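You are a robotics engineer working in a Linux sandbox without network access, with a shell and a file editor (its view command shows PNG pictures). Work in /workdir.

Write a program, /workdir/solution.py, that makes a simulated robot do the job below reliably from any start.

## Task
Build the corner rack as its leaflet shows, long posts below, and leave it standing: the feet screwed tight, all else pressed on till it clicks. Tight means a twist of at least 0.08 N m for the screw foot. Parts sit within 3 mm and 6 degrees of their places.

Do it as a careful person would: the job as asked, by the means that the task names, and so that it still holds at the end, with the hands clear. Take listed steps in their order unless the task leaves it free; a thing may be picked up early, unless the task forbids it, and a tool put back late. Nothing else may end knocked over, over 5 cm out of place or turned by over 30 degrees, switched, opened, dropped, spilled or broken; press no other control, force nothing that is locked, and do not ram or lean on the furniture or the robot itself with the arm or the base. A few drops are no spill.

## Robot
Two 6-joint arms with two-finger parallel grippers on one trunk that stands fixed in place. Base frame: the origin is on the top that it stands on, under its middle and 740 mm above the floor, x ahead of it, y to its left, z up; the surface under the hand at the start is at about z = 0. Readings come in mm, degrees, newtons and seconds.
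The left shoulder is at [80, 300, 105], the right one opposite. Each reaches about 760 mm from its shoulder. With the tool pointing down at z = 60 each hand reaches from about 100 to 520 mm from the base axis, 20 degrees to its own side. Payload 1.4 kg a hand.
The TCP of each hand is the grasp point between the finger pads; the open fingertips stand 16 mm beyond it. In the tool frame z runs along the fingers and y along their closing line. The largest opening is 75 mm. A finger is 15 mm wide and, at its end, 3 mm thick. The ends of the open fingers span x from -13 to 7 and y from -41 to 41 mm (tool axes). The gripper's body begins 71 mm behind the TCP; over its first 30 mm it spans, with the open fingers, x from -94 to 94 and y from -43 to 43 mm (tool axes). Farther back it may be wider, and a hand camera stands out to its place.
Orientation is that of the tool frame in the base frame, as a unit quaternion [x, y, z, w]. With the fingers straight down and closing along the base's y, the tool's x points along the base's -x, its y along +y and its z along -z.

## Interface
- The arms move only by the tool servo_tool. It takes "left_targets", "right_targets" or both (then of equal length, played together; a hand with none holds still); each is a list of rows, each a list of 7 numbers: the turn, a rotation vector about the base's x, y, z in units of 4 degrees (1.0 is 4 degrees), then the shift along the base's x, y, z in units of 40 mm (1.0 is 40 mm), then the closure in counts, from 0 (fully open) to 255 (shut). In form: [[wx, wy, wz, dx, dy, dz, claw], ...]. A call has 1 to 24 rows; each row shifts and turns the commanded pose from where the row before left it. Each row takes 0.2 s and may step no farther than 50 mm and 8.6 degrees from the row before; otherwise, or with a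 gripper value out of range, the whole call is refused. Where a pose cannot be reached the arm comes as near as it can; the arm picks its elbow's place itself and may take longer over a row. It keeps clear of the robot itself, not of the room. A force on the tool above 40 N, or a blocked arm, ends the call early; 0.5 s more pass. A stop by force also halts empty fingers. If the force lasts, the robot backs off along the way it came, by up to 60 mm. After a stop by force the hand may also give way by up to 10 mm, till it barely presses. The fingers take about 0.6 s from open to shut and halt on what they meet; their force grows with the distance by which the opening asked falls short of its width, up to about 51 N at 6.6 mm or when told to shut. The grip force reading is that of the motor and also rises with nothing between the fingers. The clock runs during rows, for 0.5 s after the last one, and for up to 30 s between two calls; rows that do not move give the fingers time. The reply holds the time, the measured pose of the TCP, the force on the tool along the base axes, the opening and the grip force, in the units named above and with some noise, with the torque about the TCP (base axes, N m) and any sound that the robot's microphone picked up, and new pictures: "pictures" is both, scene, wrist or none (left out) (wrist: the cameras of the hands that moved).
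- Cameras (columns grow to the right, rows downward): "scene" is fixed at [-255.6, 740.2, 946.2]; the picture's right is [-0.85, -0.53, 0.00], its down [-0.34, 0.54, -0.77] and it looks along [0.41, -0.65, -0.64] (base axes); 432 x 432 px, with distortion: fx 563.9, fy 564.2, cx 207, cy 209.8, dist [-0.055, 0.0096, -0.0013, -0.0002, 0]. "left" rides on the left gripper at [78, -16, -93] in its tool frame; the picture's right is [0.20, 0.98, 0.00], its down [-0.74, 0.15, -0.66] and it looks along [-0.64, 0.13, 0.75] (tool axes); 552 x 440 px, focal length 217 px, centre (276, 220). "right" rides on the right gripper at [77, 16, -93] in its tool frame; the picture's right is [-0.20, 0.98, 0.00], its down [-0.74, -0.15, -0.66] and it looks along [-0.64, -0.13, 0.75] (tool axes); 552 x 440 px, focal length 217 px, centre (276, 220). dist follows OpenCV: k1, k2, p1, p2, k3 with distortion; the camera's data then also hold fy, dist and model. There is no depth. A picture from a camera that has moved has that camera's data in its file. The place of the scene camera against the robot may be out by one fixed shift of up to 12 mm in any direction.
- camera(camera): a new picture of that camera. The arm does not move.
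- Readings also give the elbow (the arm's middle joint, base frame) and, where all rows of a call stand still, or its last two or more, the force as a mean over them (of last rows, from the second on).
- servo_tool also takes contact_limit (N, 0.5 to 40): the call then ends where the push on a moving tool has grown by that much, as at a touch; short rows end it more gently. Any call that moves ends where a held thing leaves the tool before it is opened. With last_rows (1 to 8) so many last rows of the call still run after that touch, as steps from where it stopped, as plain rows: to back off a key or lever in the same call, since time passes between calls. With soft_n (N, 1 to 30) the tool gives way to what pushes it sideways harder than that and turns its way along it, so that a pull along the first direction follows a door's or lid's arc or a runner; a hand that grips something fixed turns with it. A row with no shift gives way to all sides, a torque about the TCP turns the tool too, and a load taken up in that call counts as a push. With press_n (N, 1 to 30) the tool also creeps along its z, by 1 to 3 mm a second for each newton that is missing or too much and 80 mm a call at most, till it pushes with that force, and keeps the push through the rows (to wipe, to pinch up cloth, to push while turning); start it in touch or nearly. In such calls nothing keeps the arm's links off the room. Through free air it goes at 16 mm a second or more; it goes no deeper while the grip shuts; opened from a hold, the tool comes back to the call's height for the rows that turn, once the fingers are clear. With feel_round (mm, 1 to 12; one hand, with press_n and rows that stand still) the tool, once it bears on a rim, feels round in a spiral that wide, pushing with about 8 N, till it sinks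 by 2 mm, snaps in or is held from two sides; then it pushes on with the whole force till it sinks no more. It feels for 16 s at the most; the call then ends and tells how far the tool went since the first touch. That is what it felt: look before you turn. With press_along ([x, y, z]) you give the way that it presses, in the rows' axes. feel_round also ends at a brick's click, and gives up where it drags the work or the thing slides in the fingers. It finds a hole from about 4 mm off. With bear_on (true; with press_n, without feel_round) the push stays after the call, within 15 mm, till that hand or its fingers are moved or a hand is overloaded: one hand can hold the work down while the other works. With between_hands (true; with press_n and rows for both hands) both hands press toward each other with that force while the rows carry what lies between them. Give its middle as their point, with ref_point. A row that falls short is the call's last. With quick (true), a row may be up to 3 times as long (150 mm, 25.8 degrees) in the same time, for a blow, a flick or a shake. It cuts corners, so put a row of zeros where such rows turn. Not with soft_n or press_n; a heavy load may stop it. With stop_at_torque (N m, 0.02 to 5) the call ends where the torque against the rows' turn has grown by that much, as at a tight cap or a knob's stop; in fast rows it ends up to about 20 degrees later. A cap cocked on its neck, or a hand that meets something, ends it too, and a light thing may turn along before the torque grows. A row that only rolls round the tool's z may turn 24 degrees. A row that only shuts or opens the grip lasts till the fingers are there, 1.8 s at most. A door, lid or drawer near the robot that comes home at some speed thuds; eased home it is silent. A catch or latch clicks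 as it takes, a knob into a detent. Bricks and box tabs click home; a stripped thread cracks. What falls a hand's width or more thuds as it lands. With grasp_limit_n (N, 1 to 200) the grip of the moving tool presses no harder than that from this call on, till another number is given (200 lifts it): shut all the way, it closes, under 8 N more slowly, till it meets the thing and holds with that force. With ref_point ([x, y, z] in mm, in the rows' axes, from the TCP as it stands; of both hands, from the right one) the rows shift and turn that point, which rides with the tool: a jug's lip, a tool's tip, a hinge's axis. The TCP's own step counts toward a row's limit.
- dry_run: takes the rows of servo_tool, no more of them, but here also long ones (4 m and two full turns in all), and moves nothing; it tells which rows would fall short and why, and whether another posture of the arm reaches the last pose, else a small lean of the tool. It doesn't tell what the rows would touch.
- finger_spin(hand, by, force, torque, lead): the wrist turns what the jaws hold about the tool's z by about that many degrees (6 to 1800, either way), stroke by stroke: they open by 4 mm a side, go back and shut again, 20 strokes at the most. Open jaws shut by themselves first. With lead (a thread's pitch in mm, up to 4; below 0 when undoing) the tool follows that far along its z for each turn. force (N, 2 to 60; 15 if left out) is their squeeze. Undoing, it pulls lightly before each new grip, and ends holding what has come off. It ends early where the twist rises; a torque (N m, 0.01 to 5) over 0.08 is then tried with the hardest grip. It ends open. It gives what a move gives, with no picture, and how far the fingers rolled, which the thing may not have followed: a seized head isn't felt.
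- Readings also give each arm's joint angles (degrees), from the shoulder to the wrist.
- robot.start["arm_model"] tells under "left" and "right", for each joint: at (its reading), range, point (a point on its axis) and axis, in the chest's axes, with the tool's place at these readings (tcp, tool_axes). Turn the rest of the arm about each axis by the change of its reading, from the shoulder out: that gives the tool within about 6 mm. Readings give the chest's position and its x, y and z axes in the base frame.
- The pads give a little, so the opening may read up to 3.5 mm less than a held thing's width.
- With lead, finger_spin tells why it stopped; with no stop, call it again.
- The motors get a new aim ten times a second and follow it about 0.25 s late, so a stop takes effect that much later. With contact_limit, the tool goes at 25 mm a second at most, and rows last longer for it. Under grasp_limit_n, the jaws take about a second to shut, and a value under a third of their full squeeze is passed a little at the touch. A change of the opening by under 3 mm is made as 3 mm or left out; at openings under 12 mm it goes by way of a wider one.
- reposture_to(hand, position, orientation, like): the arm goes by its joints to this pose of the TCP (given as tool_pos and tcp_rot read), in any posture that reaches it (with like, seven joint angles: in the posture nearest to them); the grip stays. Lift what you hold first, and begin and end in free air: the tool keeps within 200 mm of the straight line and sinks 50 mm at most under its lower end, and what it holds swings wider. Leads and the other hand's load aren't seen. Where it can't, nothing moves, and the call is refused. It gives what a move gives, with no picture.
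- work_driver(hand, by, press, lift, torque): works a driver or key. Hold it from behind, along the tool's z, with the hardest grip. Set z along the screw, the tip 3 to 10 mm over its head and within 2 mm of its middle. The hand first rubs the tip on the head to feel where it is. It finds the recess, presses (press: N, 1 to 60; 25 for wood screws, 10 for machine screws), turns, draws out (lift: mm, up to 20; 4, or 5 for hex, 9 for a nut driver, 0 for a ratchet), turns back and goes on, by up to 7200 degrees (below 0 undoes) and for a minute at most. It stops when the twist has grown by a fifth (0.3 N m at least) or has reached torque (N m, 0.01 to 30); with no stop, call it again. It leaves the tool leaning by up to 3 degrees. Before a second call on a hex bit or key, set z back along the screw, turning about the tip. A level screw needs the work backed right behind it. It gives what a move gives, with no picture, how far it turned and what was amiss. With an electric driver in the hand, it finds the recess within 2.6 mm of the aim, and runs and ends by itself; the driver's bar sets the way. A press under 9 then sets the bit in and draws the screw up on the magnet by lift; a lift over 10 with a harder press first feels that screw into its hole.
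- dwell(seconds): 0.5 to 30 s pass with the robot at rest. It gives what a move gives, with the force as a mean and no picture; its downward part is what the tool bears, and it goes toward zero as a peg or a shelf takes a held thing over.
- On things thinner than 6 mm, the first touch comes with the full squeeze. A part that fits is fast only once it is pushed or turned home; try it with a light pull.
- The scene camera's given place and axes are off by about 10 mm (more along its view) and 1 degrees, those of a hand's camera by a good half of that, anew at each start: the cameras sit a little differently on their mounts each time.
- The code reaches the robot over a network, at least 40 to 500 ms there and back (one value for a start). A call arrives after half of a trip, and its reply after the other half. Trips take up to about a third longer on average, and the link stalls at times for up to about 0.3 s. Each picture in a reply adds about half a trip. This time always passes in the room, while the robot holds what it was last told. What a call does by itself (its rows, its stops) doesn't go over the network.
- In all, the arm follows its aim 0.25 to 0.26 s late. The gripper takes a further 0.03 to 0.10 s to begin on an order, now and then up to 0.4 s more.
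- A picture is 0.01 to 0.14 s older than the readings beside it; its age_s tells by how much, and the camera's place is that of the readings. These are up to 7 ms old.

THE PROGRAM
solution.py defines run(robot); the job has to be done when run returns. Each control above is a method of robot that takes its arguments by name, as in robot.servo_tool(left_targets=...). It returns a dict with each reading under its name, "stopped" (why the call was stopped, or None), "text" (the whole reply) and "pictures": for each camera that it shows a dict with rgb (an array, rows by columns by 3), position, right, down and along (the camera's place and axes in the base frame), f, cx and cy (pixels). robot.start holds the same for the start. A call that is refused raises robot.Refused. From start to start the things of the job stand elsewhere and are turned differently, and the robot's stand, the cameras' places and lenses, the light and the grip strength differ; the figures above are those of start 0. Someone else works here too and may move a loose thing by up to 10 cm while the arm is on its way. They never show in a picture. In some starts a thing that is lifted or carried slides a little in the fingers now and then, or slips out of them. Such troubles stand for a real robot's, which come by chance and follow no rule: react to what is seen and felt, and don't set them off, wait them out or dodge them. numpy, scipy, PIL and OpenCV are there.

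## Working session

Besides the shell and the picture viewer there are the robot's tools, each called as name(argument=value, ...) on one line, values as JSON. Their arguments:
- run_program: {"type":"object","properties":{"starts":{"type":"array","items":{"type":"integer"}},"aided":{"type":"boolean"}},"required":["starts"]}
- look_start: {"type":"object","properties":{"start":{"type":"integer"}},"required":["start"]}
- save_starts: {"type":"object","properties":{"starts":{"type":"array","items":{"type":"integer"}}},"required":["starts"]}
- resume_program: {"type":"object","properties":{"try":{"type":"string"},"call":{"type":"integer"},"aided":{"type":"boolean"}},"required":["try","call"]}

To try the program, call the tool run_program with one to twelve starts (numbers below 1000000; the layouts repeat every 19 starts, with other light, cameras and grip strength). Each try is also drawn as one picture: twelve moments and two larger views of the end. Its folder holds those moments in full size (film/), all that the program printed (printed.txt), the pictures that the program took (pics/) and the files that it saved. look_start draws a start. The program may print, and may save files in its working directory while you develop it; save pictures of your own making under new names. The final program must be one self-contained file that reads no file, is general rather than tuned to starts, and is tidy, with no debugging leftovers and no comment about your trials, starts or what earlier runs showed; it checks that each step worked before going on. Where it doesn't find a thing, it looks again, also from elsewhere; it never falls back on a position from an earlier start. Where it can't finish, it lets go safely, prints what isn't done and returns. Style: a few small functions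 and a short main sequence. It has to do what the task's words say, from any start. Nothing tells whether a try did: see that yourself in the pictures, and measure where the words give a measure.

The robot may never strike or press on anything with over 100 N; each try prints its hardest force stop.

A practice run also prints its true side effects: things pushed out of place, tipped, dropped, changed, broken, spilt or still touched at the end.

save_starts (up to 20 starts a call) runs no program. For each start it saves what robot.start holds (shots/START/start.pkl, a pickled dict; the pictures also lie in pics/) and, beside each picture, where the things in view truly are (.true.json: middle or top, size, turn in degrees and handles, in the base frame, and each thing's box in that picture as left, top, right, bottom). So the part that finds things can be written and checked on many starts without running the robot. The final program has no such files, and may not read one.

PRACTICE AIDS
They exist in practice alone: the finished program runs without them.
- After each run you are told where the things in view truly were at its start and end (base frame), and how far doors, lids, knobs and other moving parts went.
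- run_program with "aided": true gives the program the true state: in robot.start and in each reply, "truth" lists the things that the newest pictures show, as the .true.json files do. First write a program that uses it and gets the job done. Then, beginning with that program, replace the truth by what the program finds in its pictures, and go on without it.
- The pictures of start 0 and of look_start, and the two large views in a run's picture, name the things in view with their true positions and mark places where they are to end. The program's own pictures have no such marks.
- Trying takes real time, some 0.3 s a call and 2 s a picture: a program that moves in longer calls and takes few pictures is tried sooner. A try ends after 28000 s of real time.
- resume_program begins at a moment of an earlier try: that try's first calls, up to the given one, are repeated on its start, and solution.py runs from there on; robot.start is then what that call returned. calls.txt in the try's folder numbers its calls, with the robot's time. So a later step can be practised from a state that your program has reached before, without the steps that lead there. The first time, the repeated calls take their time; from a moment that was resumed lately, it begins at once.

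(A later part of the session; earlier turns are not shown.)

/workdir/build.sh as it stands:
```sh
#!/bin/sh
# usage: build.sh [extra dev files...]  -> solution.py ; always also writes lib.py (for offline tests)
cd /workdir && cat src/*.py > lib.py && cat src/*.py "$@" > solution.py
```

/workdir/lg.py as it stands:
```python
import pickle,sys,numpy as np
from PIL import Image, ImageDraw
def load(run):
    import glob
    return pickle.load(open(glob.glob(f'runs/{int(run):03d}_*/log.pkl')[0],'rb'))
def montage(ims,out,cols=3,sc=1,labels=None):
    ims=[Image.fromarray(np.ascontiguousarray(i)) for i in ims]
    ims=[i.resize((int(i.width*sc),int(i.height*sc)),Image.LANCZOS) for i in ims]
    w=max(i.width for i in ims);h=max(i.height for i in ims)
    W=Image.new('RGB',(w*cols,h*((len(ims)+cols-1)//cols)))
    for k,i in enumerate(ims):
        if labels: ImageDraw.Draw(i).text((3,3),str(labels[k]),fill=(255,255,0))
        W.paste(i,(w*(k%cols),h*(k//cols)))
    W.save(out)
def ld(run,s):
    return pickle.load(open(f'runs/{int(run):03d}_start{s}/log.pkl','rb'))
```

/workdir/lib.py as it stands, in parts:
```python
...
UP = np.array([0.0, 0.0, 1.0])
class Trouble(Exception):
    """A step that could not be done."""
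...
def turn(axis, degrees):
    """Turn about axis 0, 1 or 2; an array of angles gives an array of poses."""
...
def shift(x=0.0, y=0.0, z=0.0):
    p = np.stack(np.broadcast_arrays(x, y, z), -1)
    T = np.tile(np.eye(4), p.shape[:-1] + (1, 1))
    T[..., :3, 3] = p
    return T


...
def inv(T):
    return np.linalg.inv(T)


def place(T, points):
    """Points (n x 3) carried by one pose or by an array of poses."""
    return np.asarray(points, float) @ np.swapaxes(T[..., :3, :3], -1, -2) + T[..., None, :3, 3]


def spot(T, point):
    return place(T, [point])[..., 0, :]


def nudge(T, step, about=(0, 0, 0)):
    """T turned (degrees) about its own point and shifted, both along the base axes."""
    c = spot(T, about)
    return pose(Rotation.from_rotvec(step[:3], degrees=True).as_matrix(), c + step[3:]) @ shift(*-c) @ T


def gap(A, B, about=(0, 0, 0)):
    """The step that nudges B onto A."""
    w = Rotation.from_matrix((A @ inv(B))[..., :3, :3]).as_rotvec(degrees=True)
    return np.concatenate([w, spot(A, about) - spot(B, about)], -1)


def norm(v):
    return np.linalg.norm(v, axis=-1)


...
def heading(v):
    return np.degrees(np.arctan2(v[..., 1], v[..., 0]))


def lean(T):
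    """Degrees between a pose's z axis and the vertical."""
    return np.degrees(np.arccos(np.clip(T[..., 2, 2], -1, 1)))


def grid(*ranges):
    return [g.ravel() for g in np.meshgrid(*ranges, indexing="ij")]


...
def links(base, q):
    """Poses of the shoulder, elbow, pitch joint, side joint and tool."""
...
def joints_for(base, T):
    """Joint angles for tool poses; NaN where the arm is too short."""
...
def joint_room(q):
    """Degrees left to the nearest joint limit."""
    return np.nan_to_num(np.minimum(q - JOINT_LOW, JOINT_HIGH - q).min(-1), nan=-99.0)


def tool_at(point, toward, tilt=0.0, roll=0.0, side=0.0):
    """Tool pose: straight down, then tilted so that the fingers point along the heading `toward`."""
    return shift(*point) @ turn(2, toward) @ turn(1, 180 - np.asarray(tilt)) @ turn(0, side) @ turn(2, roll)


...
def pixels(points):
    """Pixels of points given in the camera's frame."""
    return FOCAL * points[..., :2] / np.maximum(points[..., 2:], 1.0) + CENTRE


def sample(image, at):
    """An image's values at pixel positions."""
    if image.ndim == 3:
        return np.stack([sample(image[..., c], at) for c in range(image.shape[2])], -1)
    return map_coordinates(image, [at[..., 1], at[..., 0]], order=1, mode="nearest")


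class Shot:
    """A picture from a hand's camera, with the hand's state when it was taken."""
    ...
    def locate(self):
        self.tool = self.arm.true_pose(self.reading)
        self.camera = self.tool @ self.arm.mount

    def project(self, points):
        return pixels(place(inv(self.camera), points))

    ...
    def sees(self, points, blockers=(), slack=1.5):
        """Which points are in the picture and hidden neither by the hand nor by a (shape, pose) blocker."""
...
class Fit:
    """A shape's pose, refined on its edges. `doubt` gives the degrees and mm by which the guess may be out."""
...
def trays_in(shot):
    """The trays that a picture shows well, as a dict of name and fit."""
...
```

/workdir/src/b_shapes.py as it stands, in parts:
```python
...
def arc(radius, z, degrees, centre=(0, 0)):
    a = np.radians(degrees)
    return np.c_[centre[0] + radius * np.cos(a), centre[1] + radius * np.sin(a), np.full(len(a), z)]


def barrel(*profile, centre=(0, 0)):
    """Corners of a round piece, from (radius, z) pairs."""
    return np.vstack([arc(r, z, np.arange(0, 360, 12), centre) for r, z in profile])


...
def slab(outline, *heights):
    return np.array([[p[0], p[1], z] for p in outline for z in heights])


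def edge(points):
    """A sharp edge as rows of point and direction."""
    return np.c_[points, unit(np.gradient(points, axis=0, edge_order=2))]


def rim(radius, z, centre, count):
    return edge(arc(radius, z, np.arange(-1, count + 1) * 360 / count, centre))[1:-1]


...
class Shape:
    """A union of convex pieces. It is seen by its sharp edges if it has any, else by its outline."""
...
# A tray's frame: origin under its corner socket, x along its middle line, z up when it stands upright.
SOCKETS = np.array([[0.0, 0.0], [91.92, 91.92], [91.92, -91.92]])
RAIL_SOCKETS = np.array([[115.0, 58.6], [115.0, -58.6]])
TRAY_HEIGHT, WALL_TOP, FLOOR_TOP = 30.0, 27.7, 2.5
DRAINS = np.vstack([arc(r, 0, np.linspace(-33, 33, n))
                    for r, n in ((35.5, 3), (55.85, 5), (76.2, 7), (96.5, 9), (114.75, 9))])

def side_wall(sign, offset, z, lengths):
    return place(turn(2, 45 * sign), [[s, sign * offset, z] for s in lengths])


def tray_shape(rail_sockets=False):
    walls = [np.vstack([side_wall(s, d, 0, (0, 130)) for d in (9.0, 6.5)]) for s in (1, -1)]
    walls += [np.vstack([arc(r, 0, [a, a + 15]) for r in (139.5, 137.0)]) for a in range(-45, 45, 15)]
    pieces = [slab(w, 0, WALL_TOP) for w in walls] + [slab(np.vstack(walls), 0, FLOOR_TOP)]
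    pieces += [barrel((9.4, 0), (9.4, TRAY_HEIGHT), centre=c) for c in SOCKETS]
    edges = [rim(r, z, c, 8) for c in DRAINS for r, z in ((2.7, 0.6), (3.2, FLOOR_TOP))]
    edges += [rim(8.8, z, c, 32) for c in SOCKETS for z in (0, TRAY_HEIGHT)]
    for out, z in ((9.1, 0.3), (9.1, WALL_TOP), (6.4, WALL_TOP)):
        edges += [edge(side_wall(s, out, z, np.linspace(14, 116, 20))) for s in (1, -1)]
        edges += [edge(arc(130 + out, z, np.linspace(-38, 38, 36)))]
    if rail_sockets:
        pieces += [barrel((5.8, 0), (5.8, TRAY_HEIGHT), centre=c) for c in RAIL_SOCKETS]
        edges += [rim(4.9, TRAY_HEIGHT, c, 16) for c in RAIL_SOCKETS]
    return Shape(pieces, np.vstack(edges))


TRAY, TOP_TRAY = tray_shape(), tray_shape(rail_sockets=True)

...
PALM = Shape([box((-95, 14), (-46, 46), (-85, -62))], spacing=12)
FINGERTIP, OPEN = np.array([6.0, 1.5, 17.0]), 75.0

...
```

```bash
cd /workdir
python - <<'EOF'
s=open('src/b_shapes.py').read()
a=s.index('def tray_shape'); b=s.index('TRAY, TOP_TRAY')
s=s[:a]+'''def tray_shape(rail_sockets=False):
    walls = [np.vstack([side_wall(s, d, 0, (0, SIDE)) for d in (9.0, 6.5)]) for s in (1, -1)]
    walls += [np.vstack([arc(SIDE + d, 0, [a, a + 15]) for d in (9.5, 7.0)]) for a in range(-45, 45, 15)]
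    pieces = [slab(w, 0, WALL_TOP) for w in walls] + [slab(np.vstack(walls), 0, FLOOR_TOP)]
    pieces += [barrel((10.4, 0), (10.4, TRAY_HEIGHT), centre=c) for c in SOCKETS]
    edges = [rim(r, z, c, 8) for c in DRAINS for r, z in ((2.7, 0.6), (3.2, FLOOR_TOP))]
    edges += [rim(8.7, z, c, 32) for c in SOCKETS for z in (0, TRAY_HEIGHT)]
    for out, z in ((9.0, 0.3), (9.0, WALL_TOP), (6.4, WALL_TOP)):
        edges += [edge(side_wall(s, out, z, np.linspace(14, SIDE - 14, 20))) for s in (1, -1)]
        edges += [edge(arc(SIDE + out, z, np.linspace(-38, 38, 36)))]
    if rail_sockets:
        pieces += [barrel((6.0, 0), (6.0, TRAY_HEIGHT), centre=c) for c in RAIL_SOCKETS]
        edges += [rim(4.9, TRAY_HEIGHT, c, 16) for c in RAIL_SOCKETS]
    return Shape(pieces, np.vstack(edges))


'''+s[b:]
s=s.replace("SOCKETS = np.array([[0.0, 0.0], [91.92, 91.92], [91.92, -91.92]])","SIDE = 128.5\nSOCKETS = np.array([[0, 0], [1, 1], [1, -1]]) * SIDE / np.sqrt(2)")
s=s.replace("[[115.0, 58.6], [115.0, -58.6]]","[[113.6, 57.9], [113.6, -57.9]]").replace("30.0, 27.7, 2.5","30.0, 27.6, 2.7").replace("((35.5, 3), (55.85, 5), (76.2, 7), (96.5, 9), (114.75, 9))","((35.1, 3), (55.2, 5), (75.3, 7), (95.4, 9), (113.4, 9))")
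s=s.replace("np.array([6.0, 1.5, 17.0]), 75.0","np.array([4.8, 39.7, 17.2]), 75.0")
open('src/b_shapes.py','w').write(s)
EOF
cat > src/d_calib.py <<'EOF'


# ---------------------------------------------------------------- calibration

SAG = np.array([0.0, 0.04, 0.0, 0.4, 0.9, 0.0])  # degrees by which each joint gives way to a N m
BASE_PITCH = -0.9
# Likely size of the joint offsets, of the camera's turn and shift on its mount, and of the base's turn and shift.
CALIBRATION_DOUBT = np.r_[0.4, 0.3, 0.5, 2.5, 1.5, 2.0, [0.5] * 3, [6.0] * 3, 0.2, 0.3, 0.05, [0.7] * 3]


def sag(q):
    """Degrees by which the joints yield to the arm's own weight."""
    *frames, tool = links((0, 0, 0), q)
    at = [T[..., :3, 3] for T in frames]
    weights = [((at[0] + at[1]) / 2, 13), ((at[1] + at[2]) / 2, 10), (at[3], 5), (spot(tool, (-44, 0, -120)), 10)]
    torques = np.zeros(np.shape(q))
    for j, (T, axis) in enumerate(zip(frames, (1, 1, 1, 0))):
        moment = sum(newtons * (centre - at[j]) / 1000 for centre, newtons in weights[j:])
        torques[..., j + 1] = (np.cross(moment, -UP) * T[..., :3, axis]).sum(-1)
    return torques * SAG


class Calibration:
    """Tells where a hand and its camera truly are from the joint readings, which hold at the home pose."""

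    def __init__(self, base, home, given_mount, errors=np.zeros(18)):
        self.base, self.home, self.given_mount, self.errors = base, home, given_mount, errors
        self.offsets, self.mount = errors[:6], nudge(given_mount, errors[6:12])
        self.frame = nudge(np.eye(4), errors[12:] + [0, BASE_PITCH, 0, 0, 0, 0], base)
        drift = links(base, home)[-1][:3, 3] - self.true_pose(home)[:3, 3]
        self.frame = shift(*(drift + errors[15:])) @ self.frame

    def with_errors(self, errors):
        return Calibration(self.base, self.home, self.given_mount, errors)

    def true_links(self, reading):
        return [self.frame @ T for T in links(self.base, reading + self.offsets + sag(reading))]

    def true_pose(self, reading):
        return self.true_links(reading)[-1]

    def reading_for(self, T):
        q = joints_for(self.base, inv(self.frame) @ T) - self.offsets
        return q - sag(q)

    def room(self, reading):
        """Degrees left to the nearest joint limit, by the readings and in truth."""
        return np.minimum(joint_room(reading), joint_room(reading + self.offsets) + 1)


def table_tone(shots):
    """The table's colour as one camera shows it."""
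    table = np.stack(grid(np.arange(100, 540, 10), np.arange(-420, 250, 10), [0]), 1)
    return np.median(np.vstack([sample(s.tones, s.project(table[s.sees(table)])) for s in shots]), axis=0)


def fingertip_pixels(shots):
    """The ends of the open fingers: the top corners of what stays dark while the hand moves."""
    steady = np.percentile([s.tones[..., 0] for s in shots], 75, axis=0) - shots[0].arm.table_tone[0]
    dark = cv2.resize(steady.astype("f4"), None, fx=4, fy=4) < -0.7
    _, labels, stats, _ = cv2.connectedComponentsWithStats(dark.astype("u1"))
    rows, columns = np.nonzero(labels == 1 + stats[1:, 4].argmax())
    tips = []
    for _ in range(2):
        end = (rows < rows.min() + 10) & (np.abs(columns - columns[rows.argmin()]) < 80)
        tips.append([columns[end].mean(), rows.min()])
        other = np.abs(columns - tips[-1][0]) > 330
        rows, columns = rows[other], columns[other]
    return (np.array(sorted(tips)) + 0.5) / 4 - 0.5


def laid_flat(T, shape):
    """The nearest pose in which a tray lies on the table, either way up."""
    x, y, _ = spot(T, shape.middle)
    return shift(x, y, TRAY_HEIGHT / 2) @ turn(2, heading(T[:3, 0])) @ turn(0, 180 * (lean(T) > 90)) @ shift(*-shape.middle)


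class Sighting:
    """A tray's pose in one camera's frame, with the weights that its fit deserves."""

    def __init__(self, name, shot, fit):
        self.name, self.arm, self.reading = name, shot.arm, shot.reading
        self.seen, self.flat = inv(shot.camera) @ fit.pose, laid_flat(fit.pose, TRAY)
        self.weights = inv(np.linalg.cholesky(inv(fit.certainty) + np.diag([0.15] * 3 + [0.4] * 3) ** 2))


def calibrate(arms, sightings, fingertips):
    """Fits the arms' errors so that all sightings of each tray agree. Returns the trays' poses."""
    trays = {}
    for name in {s.name for s in sightings}:
        poses = np.array([s.flat for s in sightings if s.name == name])
        trays[name] = min(poses, key=lambda T: norm(gap(poses, T, TRAY.middle)).sum())
    sightings = [s for s in sightings if norm(gap(s.flat, trays[s.name], TRAY.middle)) < 70]
    own = [[s for s in sightings if s.arm is arm] for arm in arms]
    if min(map(len, own)) < 5:
        raise Trouble("too few views of the trays to calibrate the arms")

    def unpack(x):
        models = [arm.model.with_errors(e * CALIBRATION_DOUBT) for arm, e in zip(arms, x[:36].reshape(2, 18))]
        return models, {name: nudge(T, np.r_[0, 0, step, 0], TRAY.middle)
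                        for (name, T), step in zip(trays.items(), x[36:].reshape(-1, 3))}

    def misses(x):
        models, poses = unpack(x)
        out = []
        for model, views, tips in zip(models, own, fingertips):
            seen = model.true_pose(np.array([s.reading for s in views])) @ model.mount @ [s.seen for s in views]
            errors = gap(seen, np.array([poses[s.name] for s in views]), TRAY.middle)
            errors = np.einsum("nij,nj->ni", [s.weights for s in views], errors)
            out.append((errors / (1 + norm(errors)[:, None] ** 2 / 25) ** 0.25).ravel())
            out.append((pixels(place(inv(model.mount), [FINGERTIP * [1, -1, 1], FINGERTIP])) - tips).ravel() / 0.5)
        return np.concatenate([x[:36], *out])

    models, poses = unpack(least_squares(misses, np.zeros(36 + 3 * len(trays)), ftol=1e-5).x)
    for arm, model in zip(arms, models):
        arm.model = model
    return poses
EOF
sed -i 's/self.arm.true_pose(self.reading)/self.arm.model.true_pose(self.reading)/; s/self.arm.mount/self.arm.model.mount/' src/c_vision.py
cat > src/e_arm.py <<'EOF'


# ---------------------------------------------------------------- driving the arms

BASES = {"left": np.array([60.0, 300.0, 0.0]), "right": np.array([60.0, -300.0, 0.0])}
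ROW_UNITS, ROW_TURN, ROW_SHIFT = np.array([4, 4, 4, 40, 40, 40]), 7.0, 30.0


class Link:
    """The robot's controls, keeping the newest readings and the sounds heard."""

    def __init__(self, robot):
        self.robot, self.state, self.sounds = robot, robot.start, []

    def call(self, control, **arguments):
        try:
            self.state = getattr(self.robot, control)(**arguments)
        except self.robot.Refused as refusal:
            raise Trouble(f"the robot refused {control}: {refusal}") from refusal
        self.sounds += [str(value) for key, value in self.state.items() if "sound" in key]
        return self.state


class Arm:
    """One arm. Poses given to it are true poses; it works out the readings that belong to them."""

    def __init__(self, link, name):
        self.link, self.name, self.base, self.claw, self.table_tone = link, name, BASES[name], 0, None
        picture = link.state["pictures"][name]
        camera = pose(np.transpose([picture[k] for k in ("right", "down", "along")]), picture["position"])
        self.model = Calibration(self.base, self.reading, inv(self.read_pose) @ camera)

    def read(self, key):
        return self.link.state[f"{self.name}_{key}"]

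    @property
    def read_pose(self):
        return pose(Rotation.from_quat(self.read("tcp_rot")).as_matrix(), self.read("tool_pos"))

    @property
    def reading(self):
        return joints_for(self.base, self.read_pose)

    @property
    def pose(self):
        return self.model.true_pose(self.reading)

    @property
    def opening(self):
        return self.read("gripper_width")

    def look(self):
        return Shot(self, self.link.robot.camera(camera=self.name)["pictures"][self.name]["rgb"])

    def send(self, steps, **options):
        """Plays steps (degrees and mm) as rows. Returns why the motion was stopped, if it was."""
        rows = [[*map(float, step / ROW_UNITS), self.claw] for step in steps]
        for first in range(0, len(rows), 24):
            reply = self.link.call("servo_tool", **{f"{self.name}_targets": rows[first:first + 24]}, **options)
            stopped = reply["stopped"] or any("out of reach" in key for key in reply) and "out of reach"
            if stopped:
                return stopped
        return None

    def follow(self, readings, **options):
        """Moves through a list of joint readings that begins at the present one."""
        poses = links(self.base, readings)[-1]
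        return self.send([*gap(poses[1:], poses[:-1]), np.zeros(6)], **options)

    def sweep(self, goal):
        """Moves the joints evenly to the given readings."""
        return self.follow(joint_line(self.reading, goal))

    def glide(self, T, pace=10.0, **options):
        """Moves the tool along a straight line, by at most `pace` mm a row."""
        step = gap(links(self.base, self.model.reading_for(T))[-1], self.read_pose)
        if not np.isfinite(step).all():
            raise Trouble(f"the {self.name} arm is too short for its goal")
        count = int(max(norm(step[:3]) / min(pace / 2, ROW_TURN), norm(step[3:]) / pace)) + 1
        return self.send([step / count] * count + [np.zeros(6)], **options)

    def settle(self, T, within=0.7, about=(0, 0, 0)):
        """Glides to a pose and takes out what the soft joints leave over."""
        for _ in range(5):
            stopped = self.glide(T)
            miss = gap(T, self.pose, about)
            if stopped or norm(miss[3:]) < within and norm(miss[:3]) < within:
                break
        return stopped

    def stay(self, rows=3, **options):
        return self.send([np.zeros(6)] * rows, **options)

    def open_to(self, width):
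        self.claw = int(round(255 * (1 - min(width, OPEN) / OPEN)))
        self.stay()

    def grip(self, newtons=200):
        self.claw = 255
        self.stay(7, grasp_limit_n=newtons)


def joint_line(start, goal):
    """Readings between two postures, close enough together to be rows."""
    fine = np.linspace(start, goal, 21)
    poses = links((0, 0, 0), fine)[-1]
    steps = gap(poses[1:], poses[:-1]) * 20
    return np.linspace(start, goal, int(max(norm(steps[:, :3]).max() / ROW_TURN, norm(steps[:, 3:]).max() / ROW_SHIFT)) + 2)


# Survey views as distance and heading from the arm's base, height, tilt, roll and side tilt.
SURVEY = {
    "right": [(420, 18, 180, 22), (430, -4, 180, 22), (330, -6, 165, 9), (230, -8, 160, 4), (150, -8, 150, 6),
              (170, 25, 150, 3), (190, 55, 145, 0), (300, 10, 165, 8), (300, 45, 145, 2), (390, 40, 150, 15),
              (330, 35, 135, 5, 60), (330, 35, 135, 5, -60), (330, 35, 135, 10, 0, 25), (330, 35, 135, 10, 0, -25),
              (400, 32, 135, 35), (270, 30, 140, 0, 30), (270, 30, 140, 0, -30), (340, 62, 140, 5), (420, 58, 150, 20)],
    "left": [(420, -25, 150, 18), (320, -35, 145, 3), (200, -50, 145, 0), (290, -65, 145, 0), (400, -50, 150, 15),
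             (270, -45, 130, 0, 60), (270, -45, 130, 0, -60), (270, -45, 130, 5, 0, 25), (270, -45, 130, 5, 0, -25),
             (330, -45, 130, 35)]}
RAISED, PARKED = (337, 0, 165, 10), (250, 0, 200, 20)


def polar(arm, distance, toward, z, *angles):
    """The readings for a tool pose given as in SURVEY."""
    return arm.model.reading_for(tool_at(arm.base + arc(distance, z, [toward])[0], toward, *angles))


def survey(arm):
    """Pictures of the table from above; the arm ends parked."""
    shots = []
    for view in SURVEY[arm.name]:
        arm.sweep(polar(arm, *view))
        shots.append(arm.look())
    arm.sweep(polar(arm, *PARKED))
    arm.table_tone = table_tone(shots)
    return shots
EOF
cat > dev.py <<'EOF'


# ======== DEV
import pickle as _pk, time as _t, traceback as _tb
np.set_printoptions(precision=1,suppress=True,linewidth=200)
class Rec:
    def __init__(s,robot):
        s._r=robot; s.start=robot.start; s.Refused=robot.Refused; s.log=[dict(robot.start,call='start',kw={})]
    def __getattr__(s,n):
        def f(**kw):
            r=getattr(s._r,n)(**kw); s.log.append(dict(r,call=n,kw=kw)); return r
        return f
    def save(s): _pk.dump(s.log,open('log.pkl','wb'))
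def run(robot):
    robot=Rec(robot)
    try: experiment(robot)
    except Exception: print(_tb.format_exc())
    robot.save()
def begin(robot):
    link=Link(robot); arms=[Arm(link,n) for n in('left','right')]
    for a in arms: a.sweep(polar(a,*RAISED))
    shots=[survey(a) for a in arms]
    sightings=[Sighting(n,s,f) for S in shots for s in S for n,f in trays_in(s).items()]
    trays=calibrate(arms,sightings,[fingertip_pixels(S) for S in shots])
    for n,T in trays.items():
        t=[t for t in robot.start.get('truth',[]) if t['name'].startswith(n)]
        print(n,spot(T,TRAY.middle),round(heading(T[:3,0]),1),t and (t[0]['centre'],t[0]['yaw']))
    for a in arms: print(a.name,a.model.errors)
    return link,arms,trays,shots
EOF
cat > x1.py <<'EOF'
def experiment(robot):
    link,(L,R),trays,shots=begin(robot)
    tr=lambda n:[t for t in robot.start['truth'] if n in t['name']]
    def show(tag,a=R):
        s=link.state; extra={k:v for k,v in s.items() if not k.startswith(('left_','right_','chest','truth','pictures','text','right joints','left joints')) and v is not None}
        print(len(robot.log)-1,tag,a.pose[:3,3],'w',a.opening,'g',a.read('grip_force'),'F',a.read('ft_force'),a.read('ft_torque'),extra)
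    def truth(n):
        r=robot.camera(camera='scene'); print('   ',[(t['centre'],t['yaw'],t['tilt']) for t in r['truth'] if n in t['name']])
    G=trays['grey']
    for k in range(3):
        f=np.array(tr('foot')[k]['centre']); az=heading(f-R.base)
        R.sweep(R.model.reading_for(tool_at([f[0],f[1],135],az))); R.open_to(50)
        R.settle(tool_at([f[0],f[1],70],az)); R.look()
        R.settle(tool_at([f[0],f[1],40],az)); show('at foot'); R.look(); R.grip(30); show('grip'); R.look()
        R.glide(tool_at([f[0],f[1],135],az)); show('lifted'); R.look()
        s=spot(G,[*SOCKETS[(k+1)%3],0]); az=heading(s-R.base)
        R.sweep(R.model.reading_for(tool_at([s[0],s[1],135],az)))
        R.settle(tool_at([s[0],s[1],30+31+6],az),.5); show('above'); R.look()
        R.glide(tool_at([s[0],s[1],30+31-8],az),2,contact_limit=5); show('touch'); R.look(); truth('foot')
        if k==1: R.stay(5,press_n=6,feel_round=4); show('feel'); truth('foot')
        for j in range(4):
            link.call('finger_spin',hand='right',by=[360,720,1800][k],force=20,torque=[0.06,0.12,0.12][k],lead=[2,3,2][k]); show('spin'); truth('foot'); truth('grey'); R.look()
            if k and j: break
        R.claw=0; R.stay(); R.glide(shift(z=135-R.pose[2,3])@R.pose); sh=R.look()
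        G=laid_flat(trays_in(sh).get('grey',Fit(TRAY,G,[sh],[3]*6)).pose,TRAY); print(spot(G,TRAY.middle),heading(G[:3,0]))
EOF
./build.sh dev.py x1.py && python -c "import solution"
```

```text
(no output)
```

run_program(starts=[0], aided=true)

```text
start 0: the program ran to its end; ended at 145 s after 74 calls; force stops 0; side effects: rk foot0 is still touched; picture: runs/010_start0/film.png
truly, at the start (base frame, mm): grey corner tray middle [407.0, -135.0, 15.0], turned 70.0 degrees; screw foot middle [270.0, -304.0, 23.0], turned -90.0 degrees; screw foot middle [270.0, -360.0, 23.0], turned -90.0 degrees; screw foot middle [270.0, -416.0, 23.0], turned -90.0 degrees; long post middle [438.0, -304.0, 59.0], turned -90.0 degrees; long post middle [438.0, -360.0, 59.0], turned -90.0 degrees; long post middle [438.0, -416.0, 59.0], turned -90.0 degrees; pink corner tray middle [267.0, 128.0, 15.0], turned -95.0 degrees; short post middle [382.0, -304.0, 43.0], turned -90.0 degrees; short post middle [382.0, -360.0, 43.0], turned -90.0 degrees; short post middle [382.0, -416.0, 43.0], turned -90.0 degrees; white corner tray middle [461.0, 124.0, 15.0], turned -92.0 degrees; post finial middle [545.0, -390.0, 11.0], turned 137.0 degrees; post finial middle [199.0, -200.0, 11.0], turned -10.0 degrees; post finial middle [218.0, -394.0, 11.0], turned -96.0 degrees; guard rail middle [451.0, -480.0, 4.0], turned 177.0 degrees
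truly, at the end (base frame, mm): grey corner tray middle [407.0, -135.0, 15.0], turned 70.0 degrees; screw foot middle [272.0, -304.0, 116.0], turned -90.0 degrees; screw foot middle [270.0, -360.0, 23.0], turned -90.0 degrees; screw foot middle [270.0, -416.0, 23.0], turned -90.0 degrees; long post middle [438.0, -304.0, 59.0], turned -90.0 degrees; long post middle [438.0, -360.0, 59.0], turned -90.0 degrees; long post middle [438.0, -416.0, 59.0], turned -90.0 degrees; pink corner tray middle [267.0, 128.0, 15.0], turned -95.0 degrees; short post middle [382.0, -304.0, 43.0], turned -90.0 degrees; short post middle [382.0, -360.0, 43.0], turned -90.0 degrees; short post middle [382.0, -416.0, 43.0], turned -90.0 degrees; white corner tray middle [461.0, 124.0, 15.0], turned -92.0 degrees; post finial middle [545.0, -390.0, 11.0], turned 137.0 degrees; post finial middle [199.0, -200.0, 11.0], turned -10.0 degrees; post finial middle [218.0, -394.0, 11.0], turned -96.0 degrees; guard rail middle [451.0, -480.0, 4.0], turned 177.0 degrees
white [461.6 123.6  15. ] 178.4 ([461.0, 124.0, 15.0], -92.0)
pink [267.  128.4  15. ] 174.7 ([267.0, 128.0, 15.0], -95.0)
grey [ 407.2 -134.8   15. ] 160.2 ([407.0, -135.0, 15.0], 70.0)
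left [ 0.1  0.2  0.4 -0.1 -0.1 -3.2 -0.5  0.3  0.1 -5.1  6.5  5.5  0.1 -0.   0.   0.3  0.   0.7]
right [  0.8  -0.1  -0.2   1.2   2.3   0.3  -0.6  -0.4   0.3 -10.7 -10.3   9.3   0.1   0.3   0.   -0.3  -0.    1.3]
69 at foot [ 269.4 -304.1   40.1] w 50.1 g 0.1 F [0.1, -0.3, -0.3] [-0.02, 0.05, 0.0] {'time': 135.9}
71 grip [ 268.8 -304.2   39. ] w 26.9 g 28.3 F [0.5, 0.3, 0.5] [0.01, 0.04, 0.02] {'time': 140.0}
73 lifted [ 270.3 -304.   132.2] w 26.9 g 27.4 F [0.4, 0.4, -1.4] [-0.03, -0.03, 0.01] {'time': 143.9}
  r = _umath_linalg.det(a, signature=signature)
Traceback (most recent call last):
  File "solution.py", line 698, in run
    try: experiment(robot)
         ~~~~~~~~~~^^^^^^^
  File "solution.py", line 728, in experiment
    R.sweep(R.model.reading_for(tool_at([s[0],s[1],135],az)))
    ~~~~~~~^^^^^^^^^^^^^^^^^^^^^^^^^^^^^^^^^^^^^^^^^^^^^^^^^^
  File "solution.py", line 618, in sweep
    return self.follow(joint_line(self.reading, goal))
                       ~~~~~~~~~~^^^^^^^^^^^^^^^^^^^^
  File "solution.py", line 653, in joint_line
    steps = gap(poses[1:], poses[:-1]) * 20
            ~~~^^^^^^^^^^^^^^^^^^^^^^^
  File "solution.py", line 68, in gap
    w = Rotation.from_matrix((A @ inv(B))[..., :3, :3]).as_rotvec(degrees=True)
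        ~~~~~~~~~~~~~~~~~~~~^^^^^^^^^^^^^^^^^^^^^^^^^^^
  File "scipy/spatial/transform/_rotation.pyx", line 1159, in scipy.spatial.transform._rotation.Rotation.from_matrix
numpy.linalg.LinAlgError: SVD did not converge
```

```bash
cd /workdir && python - <<'EOF'
s=open('x1.py').read()
s=s.replace("s=spot(G,[*SOCKETS[(k+1)%3],0]); az=heading(s-R.base)","s=spot(G,[*SOCKETS[[2,1,0][k]],0]); az=heading(s-R.base); print(s)")
s=s.replace("R.sweep(R.model.reading_for(tool_at([s[0],s[1],135],az)))","R.sweep(R.model.reading_for(tool_at([s[0],s[1],135],az,15)))")
s=s.replace("R.glide(shift(z=135-R.pose[2,3])@R.pose); sh=R.look()","R.glide(shift(z=25)@R.pose); R.sweep(polar(R,330,35,135,5)); sh=R.look()")
s=s.replace("range(3):\n        f=","range(2):\n        f=")
open('x1.py','w').write(s)
EOF
./build.sh dev.py x1.py
```

```text
(no output)
```

run_program(starts=[0], aided=true)

```text
start 0: the program ran to its end; ended at 532 s after 144 calls; force stops 0; side effects: none; picture: runs/011_start0/film.png
truly, at the start (base frame, mm): grey corner tray middle [407.0, -135.0, 15.0], turned 70.0 degrees; screw foot middle [270.0, -304.0, 23.0], turned -90.0 degrees; screw foot middle [270.0, -360.0, 23.0], turned -90.0 degrees; screw foot middle [270.0, -416.0, 23.0], turned -90.0 degrees; long post middle [438.0, -304.0, 59.0], turned -90.0 degrees; long post middle [438.0, -360.0, 59.0], turned -90.0 degrees; long post middle [438.0, -416.0, 59.0], turned -90.0 degrees; pink corner tray middle [267.0, 128.0, 15.0], turned -95.0 degrees; short post middle [382.0, -304.0, 43.0], turned -90.0 degrees; short post middle [382.0, -360.0, 43.0], turned -90.0 degrees; short post middle [382.0, -416.0, 43.0], turned -90.0 degrees; white corner tray middle [461.0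, 124.0, 15.0], turned -92.0 degrees; post finial middle [545.0, -390.0, 11.0], turned 137.0 degrees; post finial middle [199.0, -200.0, 11.0], turned -10.0 degrees; post finial middle [218.0, -394.0, 11.0], turned -96.0 degrees; guard rail middle [451.0, -480.0, 4.0], turned 177.0 degrees
truly, at the end (base frame, mm): grey corner tray middle [412.0, -139.0, 15.0], turned 64.0 degrees; screw foot middle [348.0, -209.0, 43.0], turned -116.0 degrees; screw foot middle [426.0, -45.0, 43.0], turned -117.0 degrees; screw foot middle [270.0, -416.0, 23.0], turned -90.0 degrees; long post middle [438.0, -304.0, 59.0], turned -90.0 degrees; long post middle [438.0, -360.0, 59.0], turned -90.0 degrees; long post middle [438.0, -416.0, 59.0], turned -90.0 degrees; pink corner tray middle [267.0, 128.0, 15.0], turned -95.0 degrees; short post middle [382.0, -304.0, 43.0], turned -90.0 degrees; short post middle [382.0, -360.0, 43.0], turned -90.0 degrees; short post middle [382.0, -416.0, 43.0], turned -90.0 degrees; white corner tray middle [461.0, 124.0, 15.0], turned -92.0 degrees; post finial middle [545.0, -390.0, 11.0], turned 137.0 degrees; post finial middle [199.0, -200.0, 11.0], turned -10.0 degrees; post finial middle [218.0, -394.0, 11.0], turned -96.0 degrees; guard rail middle [451.0, -480.0, 4.0], turned 177.0 degrees
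2, -0.2] [0.04, 0.03, -0.02] {'stopped': 'the arm has no room for the strokes', 'time': 405.6, 'fingers rolled': 3.0, 'strokes': 3}
    [([356.0, -208.0, 43.0], -116.0, 180), ([270.0, -360.0, 23.0], -90.0, 180), ([270.0, -416.0, 23.0], -90.0, 180)]
    [([419.0, -137.0, 15.0], 65.0, 180)]
[ 418.4 -136.1   15. ] 154.92661721551542
119 at foot [ 269.8 -360.    39.6] w 51.0 g 0.0 F [0.0, -0.3, 1.4] [0.03, 0.05, 0.02] {'time': 434.7}
121 grip [ 269.5 -360.4   38.5] w 26.3 g 29.8 F [-2.0, -0.1, -0.6] [-0.02, -0.02, 0.0] {'time': 438.6}
123 lifted [ 268.8 -360.8  131. ] w 26.3 g 30.5 F [-0.4, 0.2, -2.4] [-0.05, -0.01, -0.06] {'time': 442.6}
[432.4 -42.3  30. ]
126 above [434.5 -41.6  84.9] w 26.3 g 29.9 F [-4.0, -2.0, -2.0] [0.02, -0.05, -0.03] {'time': 449.9, 'right hand out of reach, approached as far as the arm can': 'row 7 (row 7: joint 4 at its end (1 is at the shoulder); short by 8.0 mm and 2.0 degrees)'}
128 touch [433.4 -42.2  81.8] w 26.3 g 30.2 F [3.2, 1.6, 1.6] [-0.01, 0.05, 0.02] {'stopped': "stopped in row 2 (right hand): the force on the tool changed by as much as was asked; the commanded pose now lies on the row's line, as far along as the tool got", 'time': 452.0, 'stopped in row 2 (right hand)': "the force on the tool changed by as much as was asked; the commanded pose now lies on the row's line, as far along as the tool got"}
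    [([356.0, -208.0, 43.0], -116.0, 180), ([434.0, -42.0, 65.0], -40.0, 176), ([270.0, -416.0, 23.0], -90.0, 180)]
131 feel [435.2 -43.3  57.6] w 26.3 g 30.4 F [1.9, 1.4, 10.9] [-0.23, 0.07, -0.01] {'time': 473.6, 'the right tool went since the first touch': [0.5, -0.6, -1.1]}
    [([356.0, -207.0, 43.0], -116.0, 180), ([436.0, -42.0, 43.0], -40.0, 178), ([270.0, -416.0, 23.0], -90.0, 180)]
133 spin [442.9 -43.2  51.6] w 40.9 g 0.1 F [-0.2, -0.3, 0.5] [-0.03, -0.01, 0.0] {'stopped': 'the twist at the wrist rose to the torque asked for', 'time': 491.4, 'fingers rolled': 50.0, 'strokes': 2}
    [([357.0, -204.0, 43.0], -120.0, 180), ([444.0, -46.0, 43.0], -90.0, 180), ([270.0, -416.0, 23.0], -90.0, 180)]
    [([424.0, -138.0, 15.0], 61.0, 180)]
137 spin [442.8 -50.   47.9] w 27.2 g 18.1 F [0.4, -0.5, 0.5] [-0.02, 0.05, 0.01] {'stopped': 'the arm has no room for the strokes', 'time': 520.7, 'fingers rolled': 33.0, 'strokes': 4}
    [([353.0, -205.0, 43.0], -120.0, 180), ([442.0, -47.0, 43.0], -120.0, 180), ([270.0, -416.0, 23.0], -90.0, 180)]
    [([421.0, -139.0, 15.0], 61.0, 180)]
[ 411.4 -137.8   15. ] 154.53899542261414
```

```bash
cd /workdir && sed -n '9,34p' runs/011_start0/printed.txt | cut -c1-330; python -c "
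from lg import *
L=ld(11,0)
I=[i for i,r in enumerate(L) if i>64 and r['call']=='camera' and 'right' in r['pictures']]; print(I)
montage([L[i]['pictures']['right']['rgb'][::-1,::-1] for i in I[:9]],'v/m.png',3,1,I)
"
```

```text
[ 350.8 -211.    30. ]
86 above [ 351.2 -210.9   66. ] w 26.6 g 28.3 F [2.6, -0.6, 0.3] [0.0, 0.04, 0.0] {'time': 163.3}
88 touch [ 350.8 -211.2   61.2] w 26.6 g 27.5 F [0.2, 0.1, 0.5] [-0.05, 0.03, -0.01] {'stopped': "stopped in row 6 (right hand): the force on the tool changed by as much as was asked; the commanded pose now lies on the row's line, as far along as the tool got", 'time': 166.3, 'stopped in row 6 (right hand)': "the force on the to
    [([350.0, -212.0, 43.0], -72.0, 180), ([270.0, -360.0, 23.0], -90.0, 180), ([270.0, -416.0, 23.0], -90.0, 180)]
91 spin [ 350.5 -208.    59.6] w 74.8 g 0.0 F [-1.1, 0.4, -0.7] [0.0, -0.01, -0.02] {'stopped': 'the twist at the wrist rose to the torque asked for', 'time': 198.3, 'fingers rolled': 26.0, 'strokes': 2}
    [([349.0, -208.0, 43.0], -99.0, 180), ([270.0, -360.0, 23.0], -90.0, 180), ([270.0, -416.0, 23.0], -90.0, 180)]
    [([413.0, -139.0, 15.0], 64.0, 180)]
95 spin [ 351.8 -205.9   52. ] w 75.0 g 0.1 F [0.9, -0.3, 0.4] [0.0, 0.04, 0.02] {'time': 275.1, 'fingers rolled': 18.0, 'strokes': 3}
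    [([351.0, -206.0, 43.0], -117.0, 180), ([270.0, -360.0, 23.0], -90.0, 180), ([270.0, -416.0, 23.0], -90.0, 180)]
    [([416.0, -137.0, 15.0], 63.0, 180)]
99 spin [ 353.2 -209.6   52. ] w 74.5 g 0.0 F [-0.6, 0.0, 0.5] [0.01, 0.01, 0.01] {'time': 348.9, 'fingers rolled': 3.0, 'strokes': 3}
    [([353.0, -206.0, 43.0], -117.0, 180), ([270.0, -360.0, 23.0], -90.0, 180), ([270.0, -416.0, 23.0], -90.0, 180)]
    [([417.0, -137.0, 15.0], 64.0, 180)]
103 spin [ 354.6 -214.6   50.6] w 26.6 g 16.6 F [-0.9, -1.2, -0.2] [0.04, 0.03, -0.02] {'stopped': 'the arm has no room for the strokes', 'time': 405.6, 'fingers rolled': 3.0, 'strokes': 3}
    [([356.0, -208.0, 43.0], -116.0, 180), ([270.0, -360.0, 23.0], -90.0, 180), ([270.0, -416.0, 23.0], -90.0, 180)]
    [([419.0, -137.0, 15.0], 65.0, 180)]
[ 418.4 -136.1   15. ] 154.92661721551542
119 at foot [ 269.8 -360.    39.6] w 51.0 g 0.0 F [0.0, -0.3, 1.4] [0.03, 0.05, 0.02] {'time': 434.7}
121 grip [ 269.5 -360.4   38.5] w 26.3 g 29.8 F [-2.0, -0.1, -0.6] [-0.02, -0.02, 0.0] {'time': 438.6}
123 lifted [ 268.8 -360.8  131. ] w 26.3 g 30.5 F [-0.4, 0.2, -2.4] [-0.05, -0.01, -0.06] {'time': 442.6}
[432.4 -42.3  30. ]
126 above [434.5 -41.6  84.9] w 26.3 g 29.9 F [-4.0, -2.0, -2.0] [0.02, -0.05, -0.03] {'time': 449.9, 'right hand out of reach, approached as far as the arm can': 'row 7 (row 7: joint 4 at its end (1 is at the shoulder); short by 8.0 mm and 2.0 degrees)'}
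128 touch [433.4 -42.2  81.8] w 26.3 g 30.2 F [3.2, 1.6, 1.6] [-0.01, 0.05, 0.02] {'stopped': "stopped in row 2 (right hand): the force on the tool changed by as much as was asked; the commanded pose now lies on the row's line, as far along as the tool got", 'time': 452.0, 'stopped in row 2 (right hand)': "the force on the tool 
    [([356.0, -208.0, 43.0], -116.0, 180), ([434.0, -42.0, 65.0], -40.0, 176), ([270.0, -416.0, 23.0], -90.0, 180)]
131 feel [435.2 -43.3  57.6] w 26.3 g 30.4 F [1.9, 1.4, 10.9] [-0.23, 0.07, -0.01] {'time': 473.6, 'the right tool went since the first touch': [0.5, -0.6, -1.1]}
    [([356.0, -207.0, 43.0], -116.0, 180), ([436.0, -42.0, 43.0], -40.0, 178), ([270.0, -416.0, 23.0], -90.0, 180)]
[70, 76, 78, 80, 87, 89, 94, 98, 102, 106, 110, 117, 120, 122, 124, 127, 129, 136, 140, 144]
```

View /workdir/v/m.png

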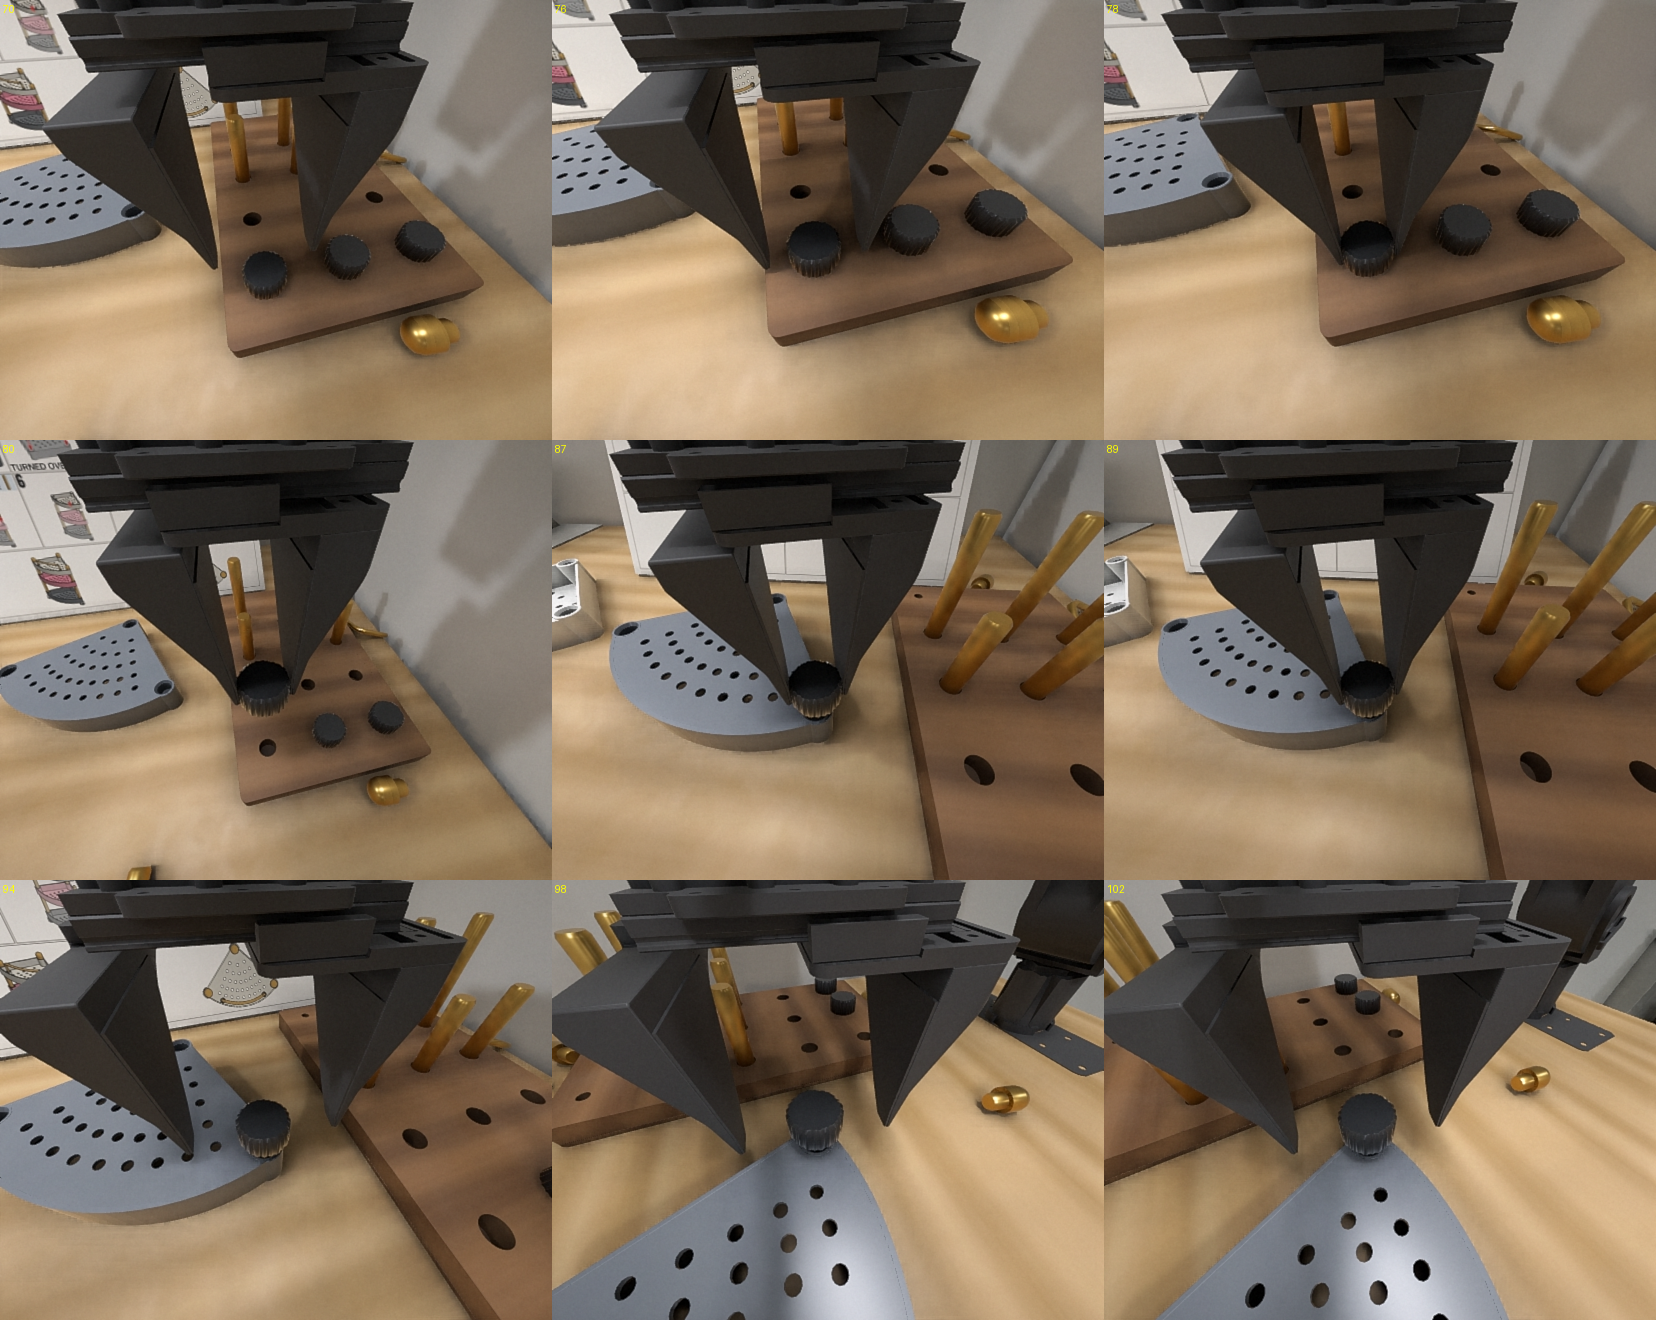

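```bash
cd /workdir && python -c "
from lg import *
L=ld(11,0)
for i in (88,91,95,99,103,131,133,137):
    print(i,L[i]['kw'] if L[i]['call']!='servo_tool' else '', [l for l in L[i]['text'].split('\n') if not l.startswith(('left','chest','right_elbow','right_tcp','right_ft','truth'))])
S=ld(9,0)
im=S[3]['pictures']['right']['rgb'][::-1,::-1]; im2=S[4]['pictures']['right']['rgb'][::-1,::-1]
montage([im[100:310,130:340],im2[110:320,80:290],L[98]['pictures']['right']['rgb'][::-1,::-1][150:360,160:370]],'v/m.png',3,2.6)
"; ls runs/011_start0 runs/011_start0/film
```

```text
88  ['time: 166.3', 'right_tool_pos: [349.7, -210.1, 60.5]', 'right_gripper_width: 26.6', 'right_grip_force: 27.5', 'right_joint angles: [16.1, 17.3, 0.0, 99.2, 62.8, 87.8, -0.4]', "right joints allow a turn about the tool's z of: [120.0, -120.0]", "stopped in row 6 (right hand): the force on the tool changed by as much as was asked; the commanded pose now lies on the row's line, as far along as the tool got"]
91 {'hand': 'right', 'by': 360, 'force': 20, 'torque': 0.06, 'lead': 2} ['time: 198.3', 'right_tool_pos: [349.6, -207.0, 59.5]', 'right_mean force: [-1.15, -0.14, -0.4]', 'right_gripper_width: 74.8', 'right_grip_force: 0.0', 'right_joint angles: [13.6, 17.4, 0.0, 99.6, 63.1, 87.8, 21.3]', 'fingers rolled: 26.0', 'strokes: 2', 'stopped: the twist at the wrist rose to the torque asked for']
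95 {'hand': 'right', 'by': 360, 'force': 20, 'torque': 0.06, 'lead': 2} ['time: 275.1', 'right_tool_pos: [351.0, -204.8, 53.5]', 'right_mean force: [0.18, -0.32, 0.2]', 'right_gripper_width: 75.0', 'right_grip_force: 0.1', 'right_joint angles: [9.0, 6.3, 0.0, 114.9, 59.0, 87.7, 107.6]', 'fingers rolled: 18.0', 'strokes: 3']
99 {'hand': 'right', 'by': 360, 'force': 20, 'torque': 0.06, 'lead': 2} ['time: 348.9', 'right_tool_pos: [352.4, -208.5, 53.5]', 'right_mean force: [-0.29, 0.41, -0.07]', 'right_gripper_width: 74.5', 'right_grip_force: 0.0', 'right_joint angles: [8.4, 5.2, 0.0, 116.2, 59.2, 86.9, 117.7]', 'fingers rolled: 3.0', 'strokes: 3']
103 {'hand': 'right', 'by': 360, 'force': 20, 'torque': 0.06, 'lead': 2} ['time: 405.6', 'right_tool_pos: [353.9, -213.6, 52.1]', 'right_gripper_width: 26.6', 'right_grip_force: 16.6', 'right_joint angles: [7.1, 6.5, 0.0, 115.0, 60.5, 86.3, 117.8]', 'fingers rolled: 3.0', 'strokes: 3', 'stopped: the arm has no room for the strokes']
131  ['time: 473.6', 'right_tool_pos: [434.9, -42.8, 57.5]', 'right_mean force: [0.07, -0.1, 7.82]', 'right_gripper_width: 26.3', 'right_grip_force: 30.4', 'right_joint angles: [33.6, 50.6, 0.0, 46.7, 77.0, 87.7, -0.5]', "right joints allow a turn about the tool's z of: [120.0, -120.0]", 'the right tool went since the first touch: [0.5, -0.6, -1.1]']
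133 {'hand': 'right', 'by': 720, 'force': 20, 'torque': 0.12, 'lead': 3} ['time: 491.4', 'right_tool_pos: [442.7, -43.0, 53.2]', 'right_mean force: [-1.66, -0.55, -0.81]', 'right_gripper_width: 40.9', 'right_grip_force: 0.1', 'right_joint angles: [27.9, 44.6, 0.0, 59.3, 71.8, 87.4, 67.6]', 'fingers rolled: 50.0', 'strokes: 2', 'stopped: the twist at the wrist rose to the torque asked for']
137 {'hand': 'right', 'by': 720, 'force': 20, 'torque': 0.12, 'lead': 3} ['time: 520.7', 'right_tool_pos: [442.2, -49.7, 49.8]', 'right_gripper_width: 27.2', 'right_grip_force: 18.1', 'right_joint angles: [27.2, 34.8, 0.0, 77.1, 64.8, 86.9, 117.5]', 'fingers rolled: 33.0', 'strokes: 4', 'stopped: the arm has no room for the strokes']
runs/011_start0:
calls.txt
film
film.png
log.pkl
pics
printed.txt
solution.py

runs/011_start0/film:
00_0s.png
01_27s.png
02_52s.png
03_80s.png
04_109s.png
05_152s.png
06_199s.png
07_276s.png
08_406s.png
09_452s.png
10_493s.png
11_532s.png
```

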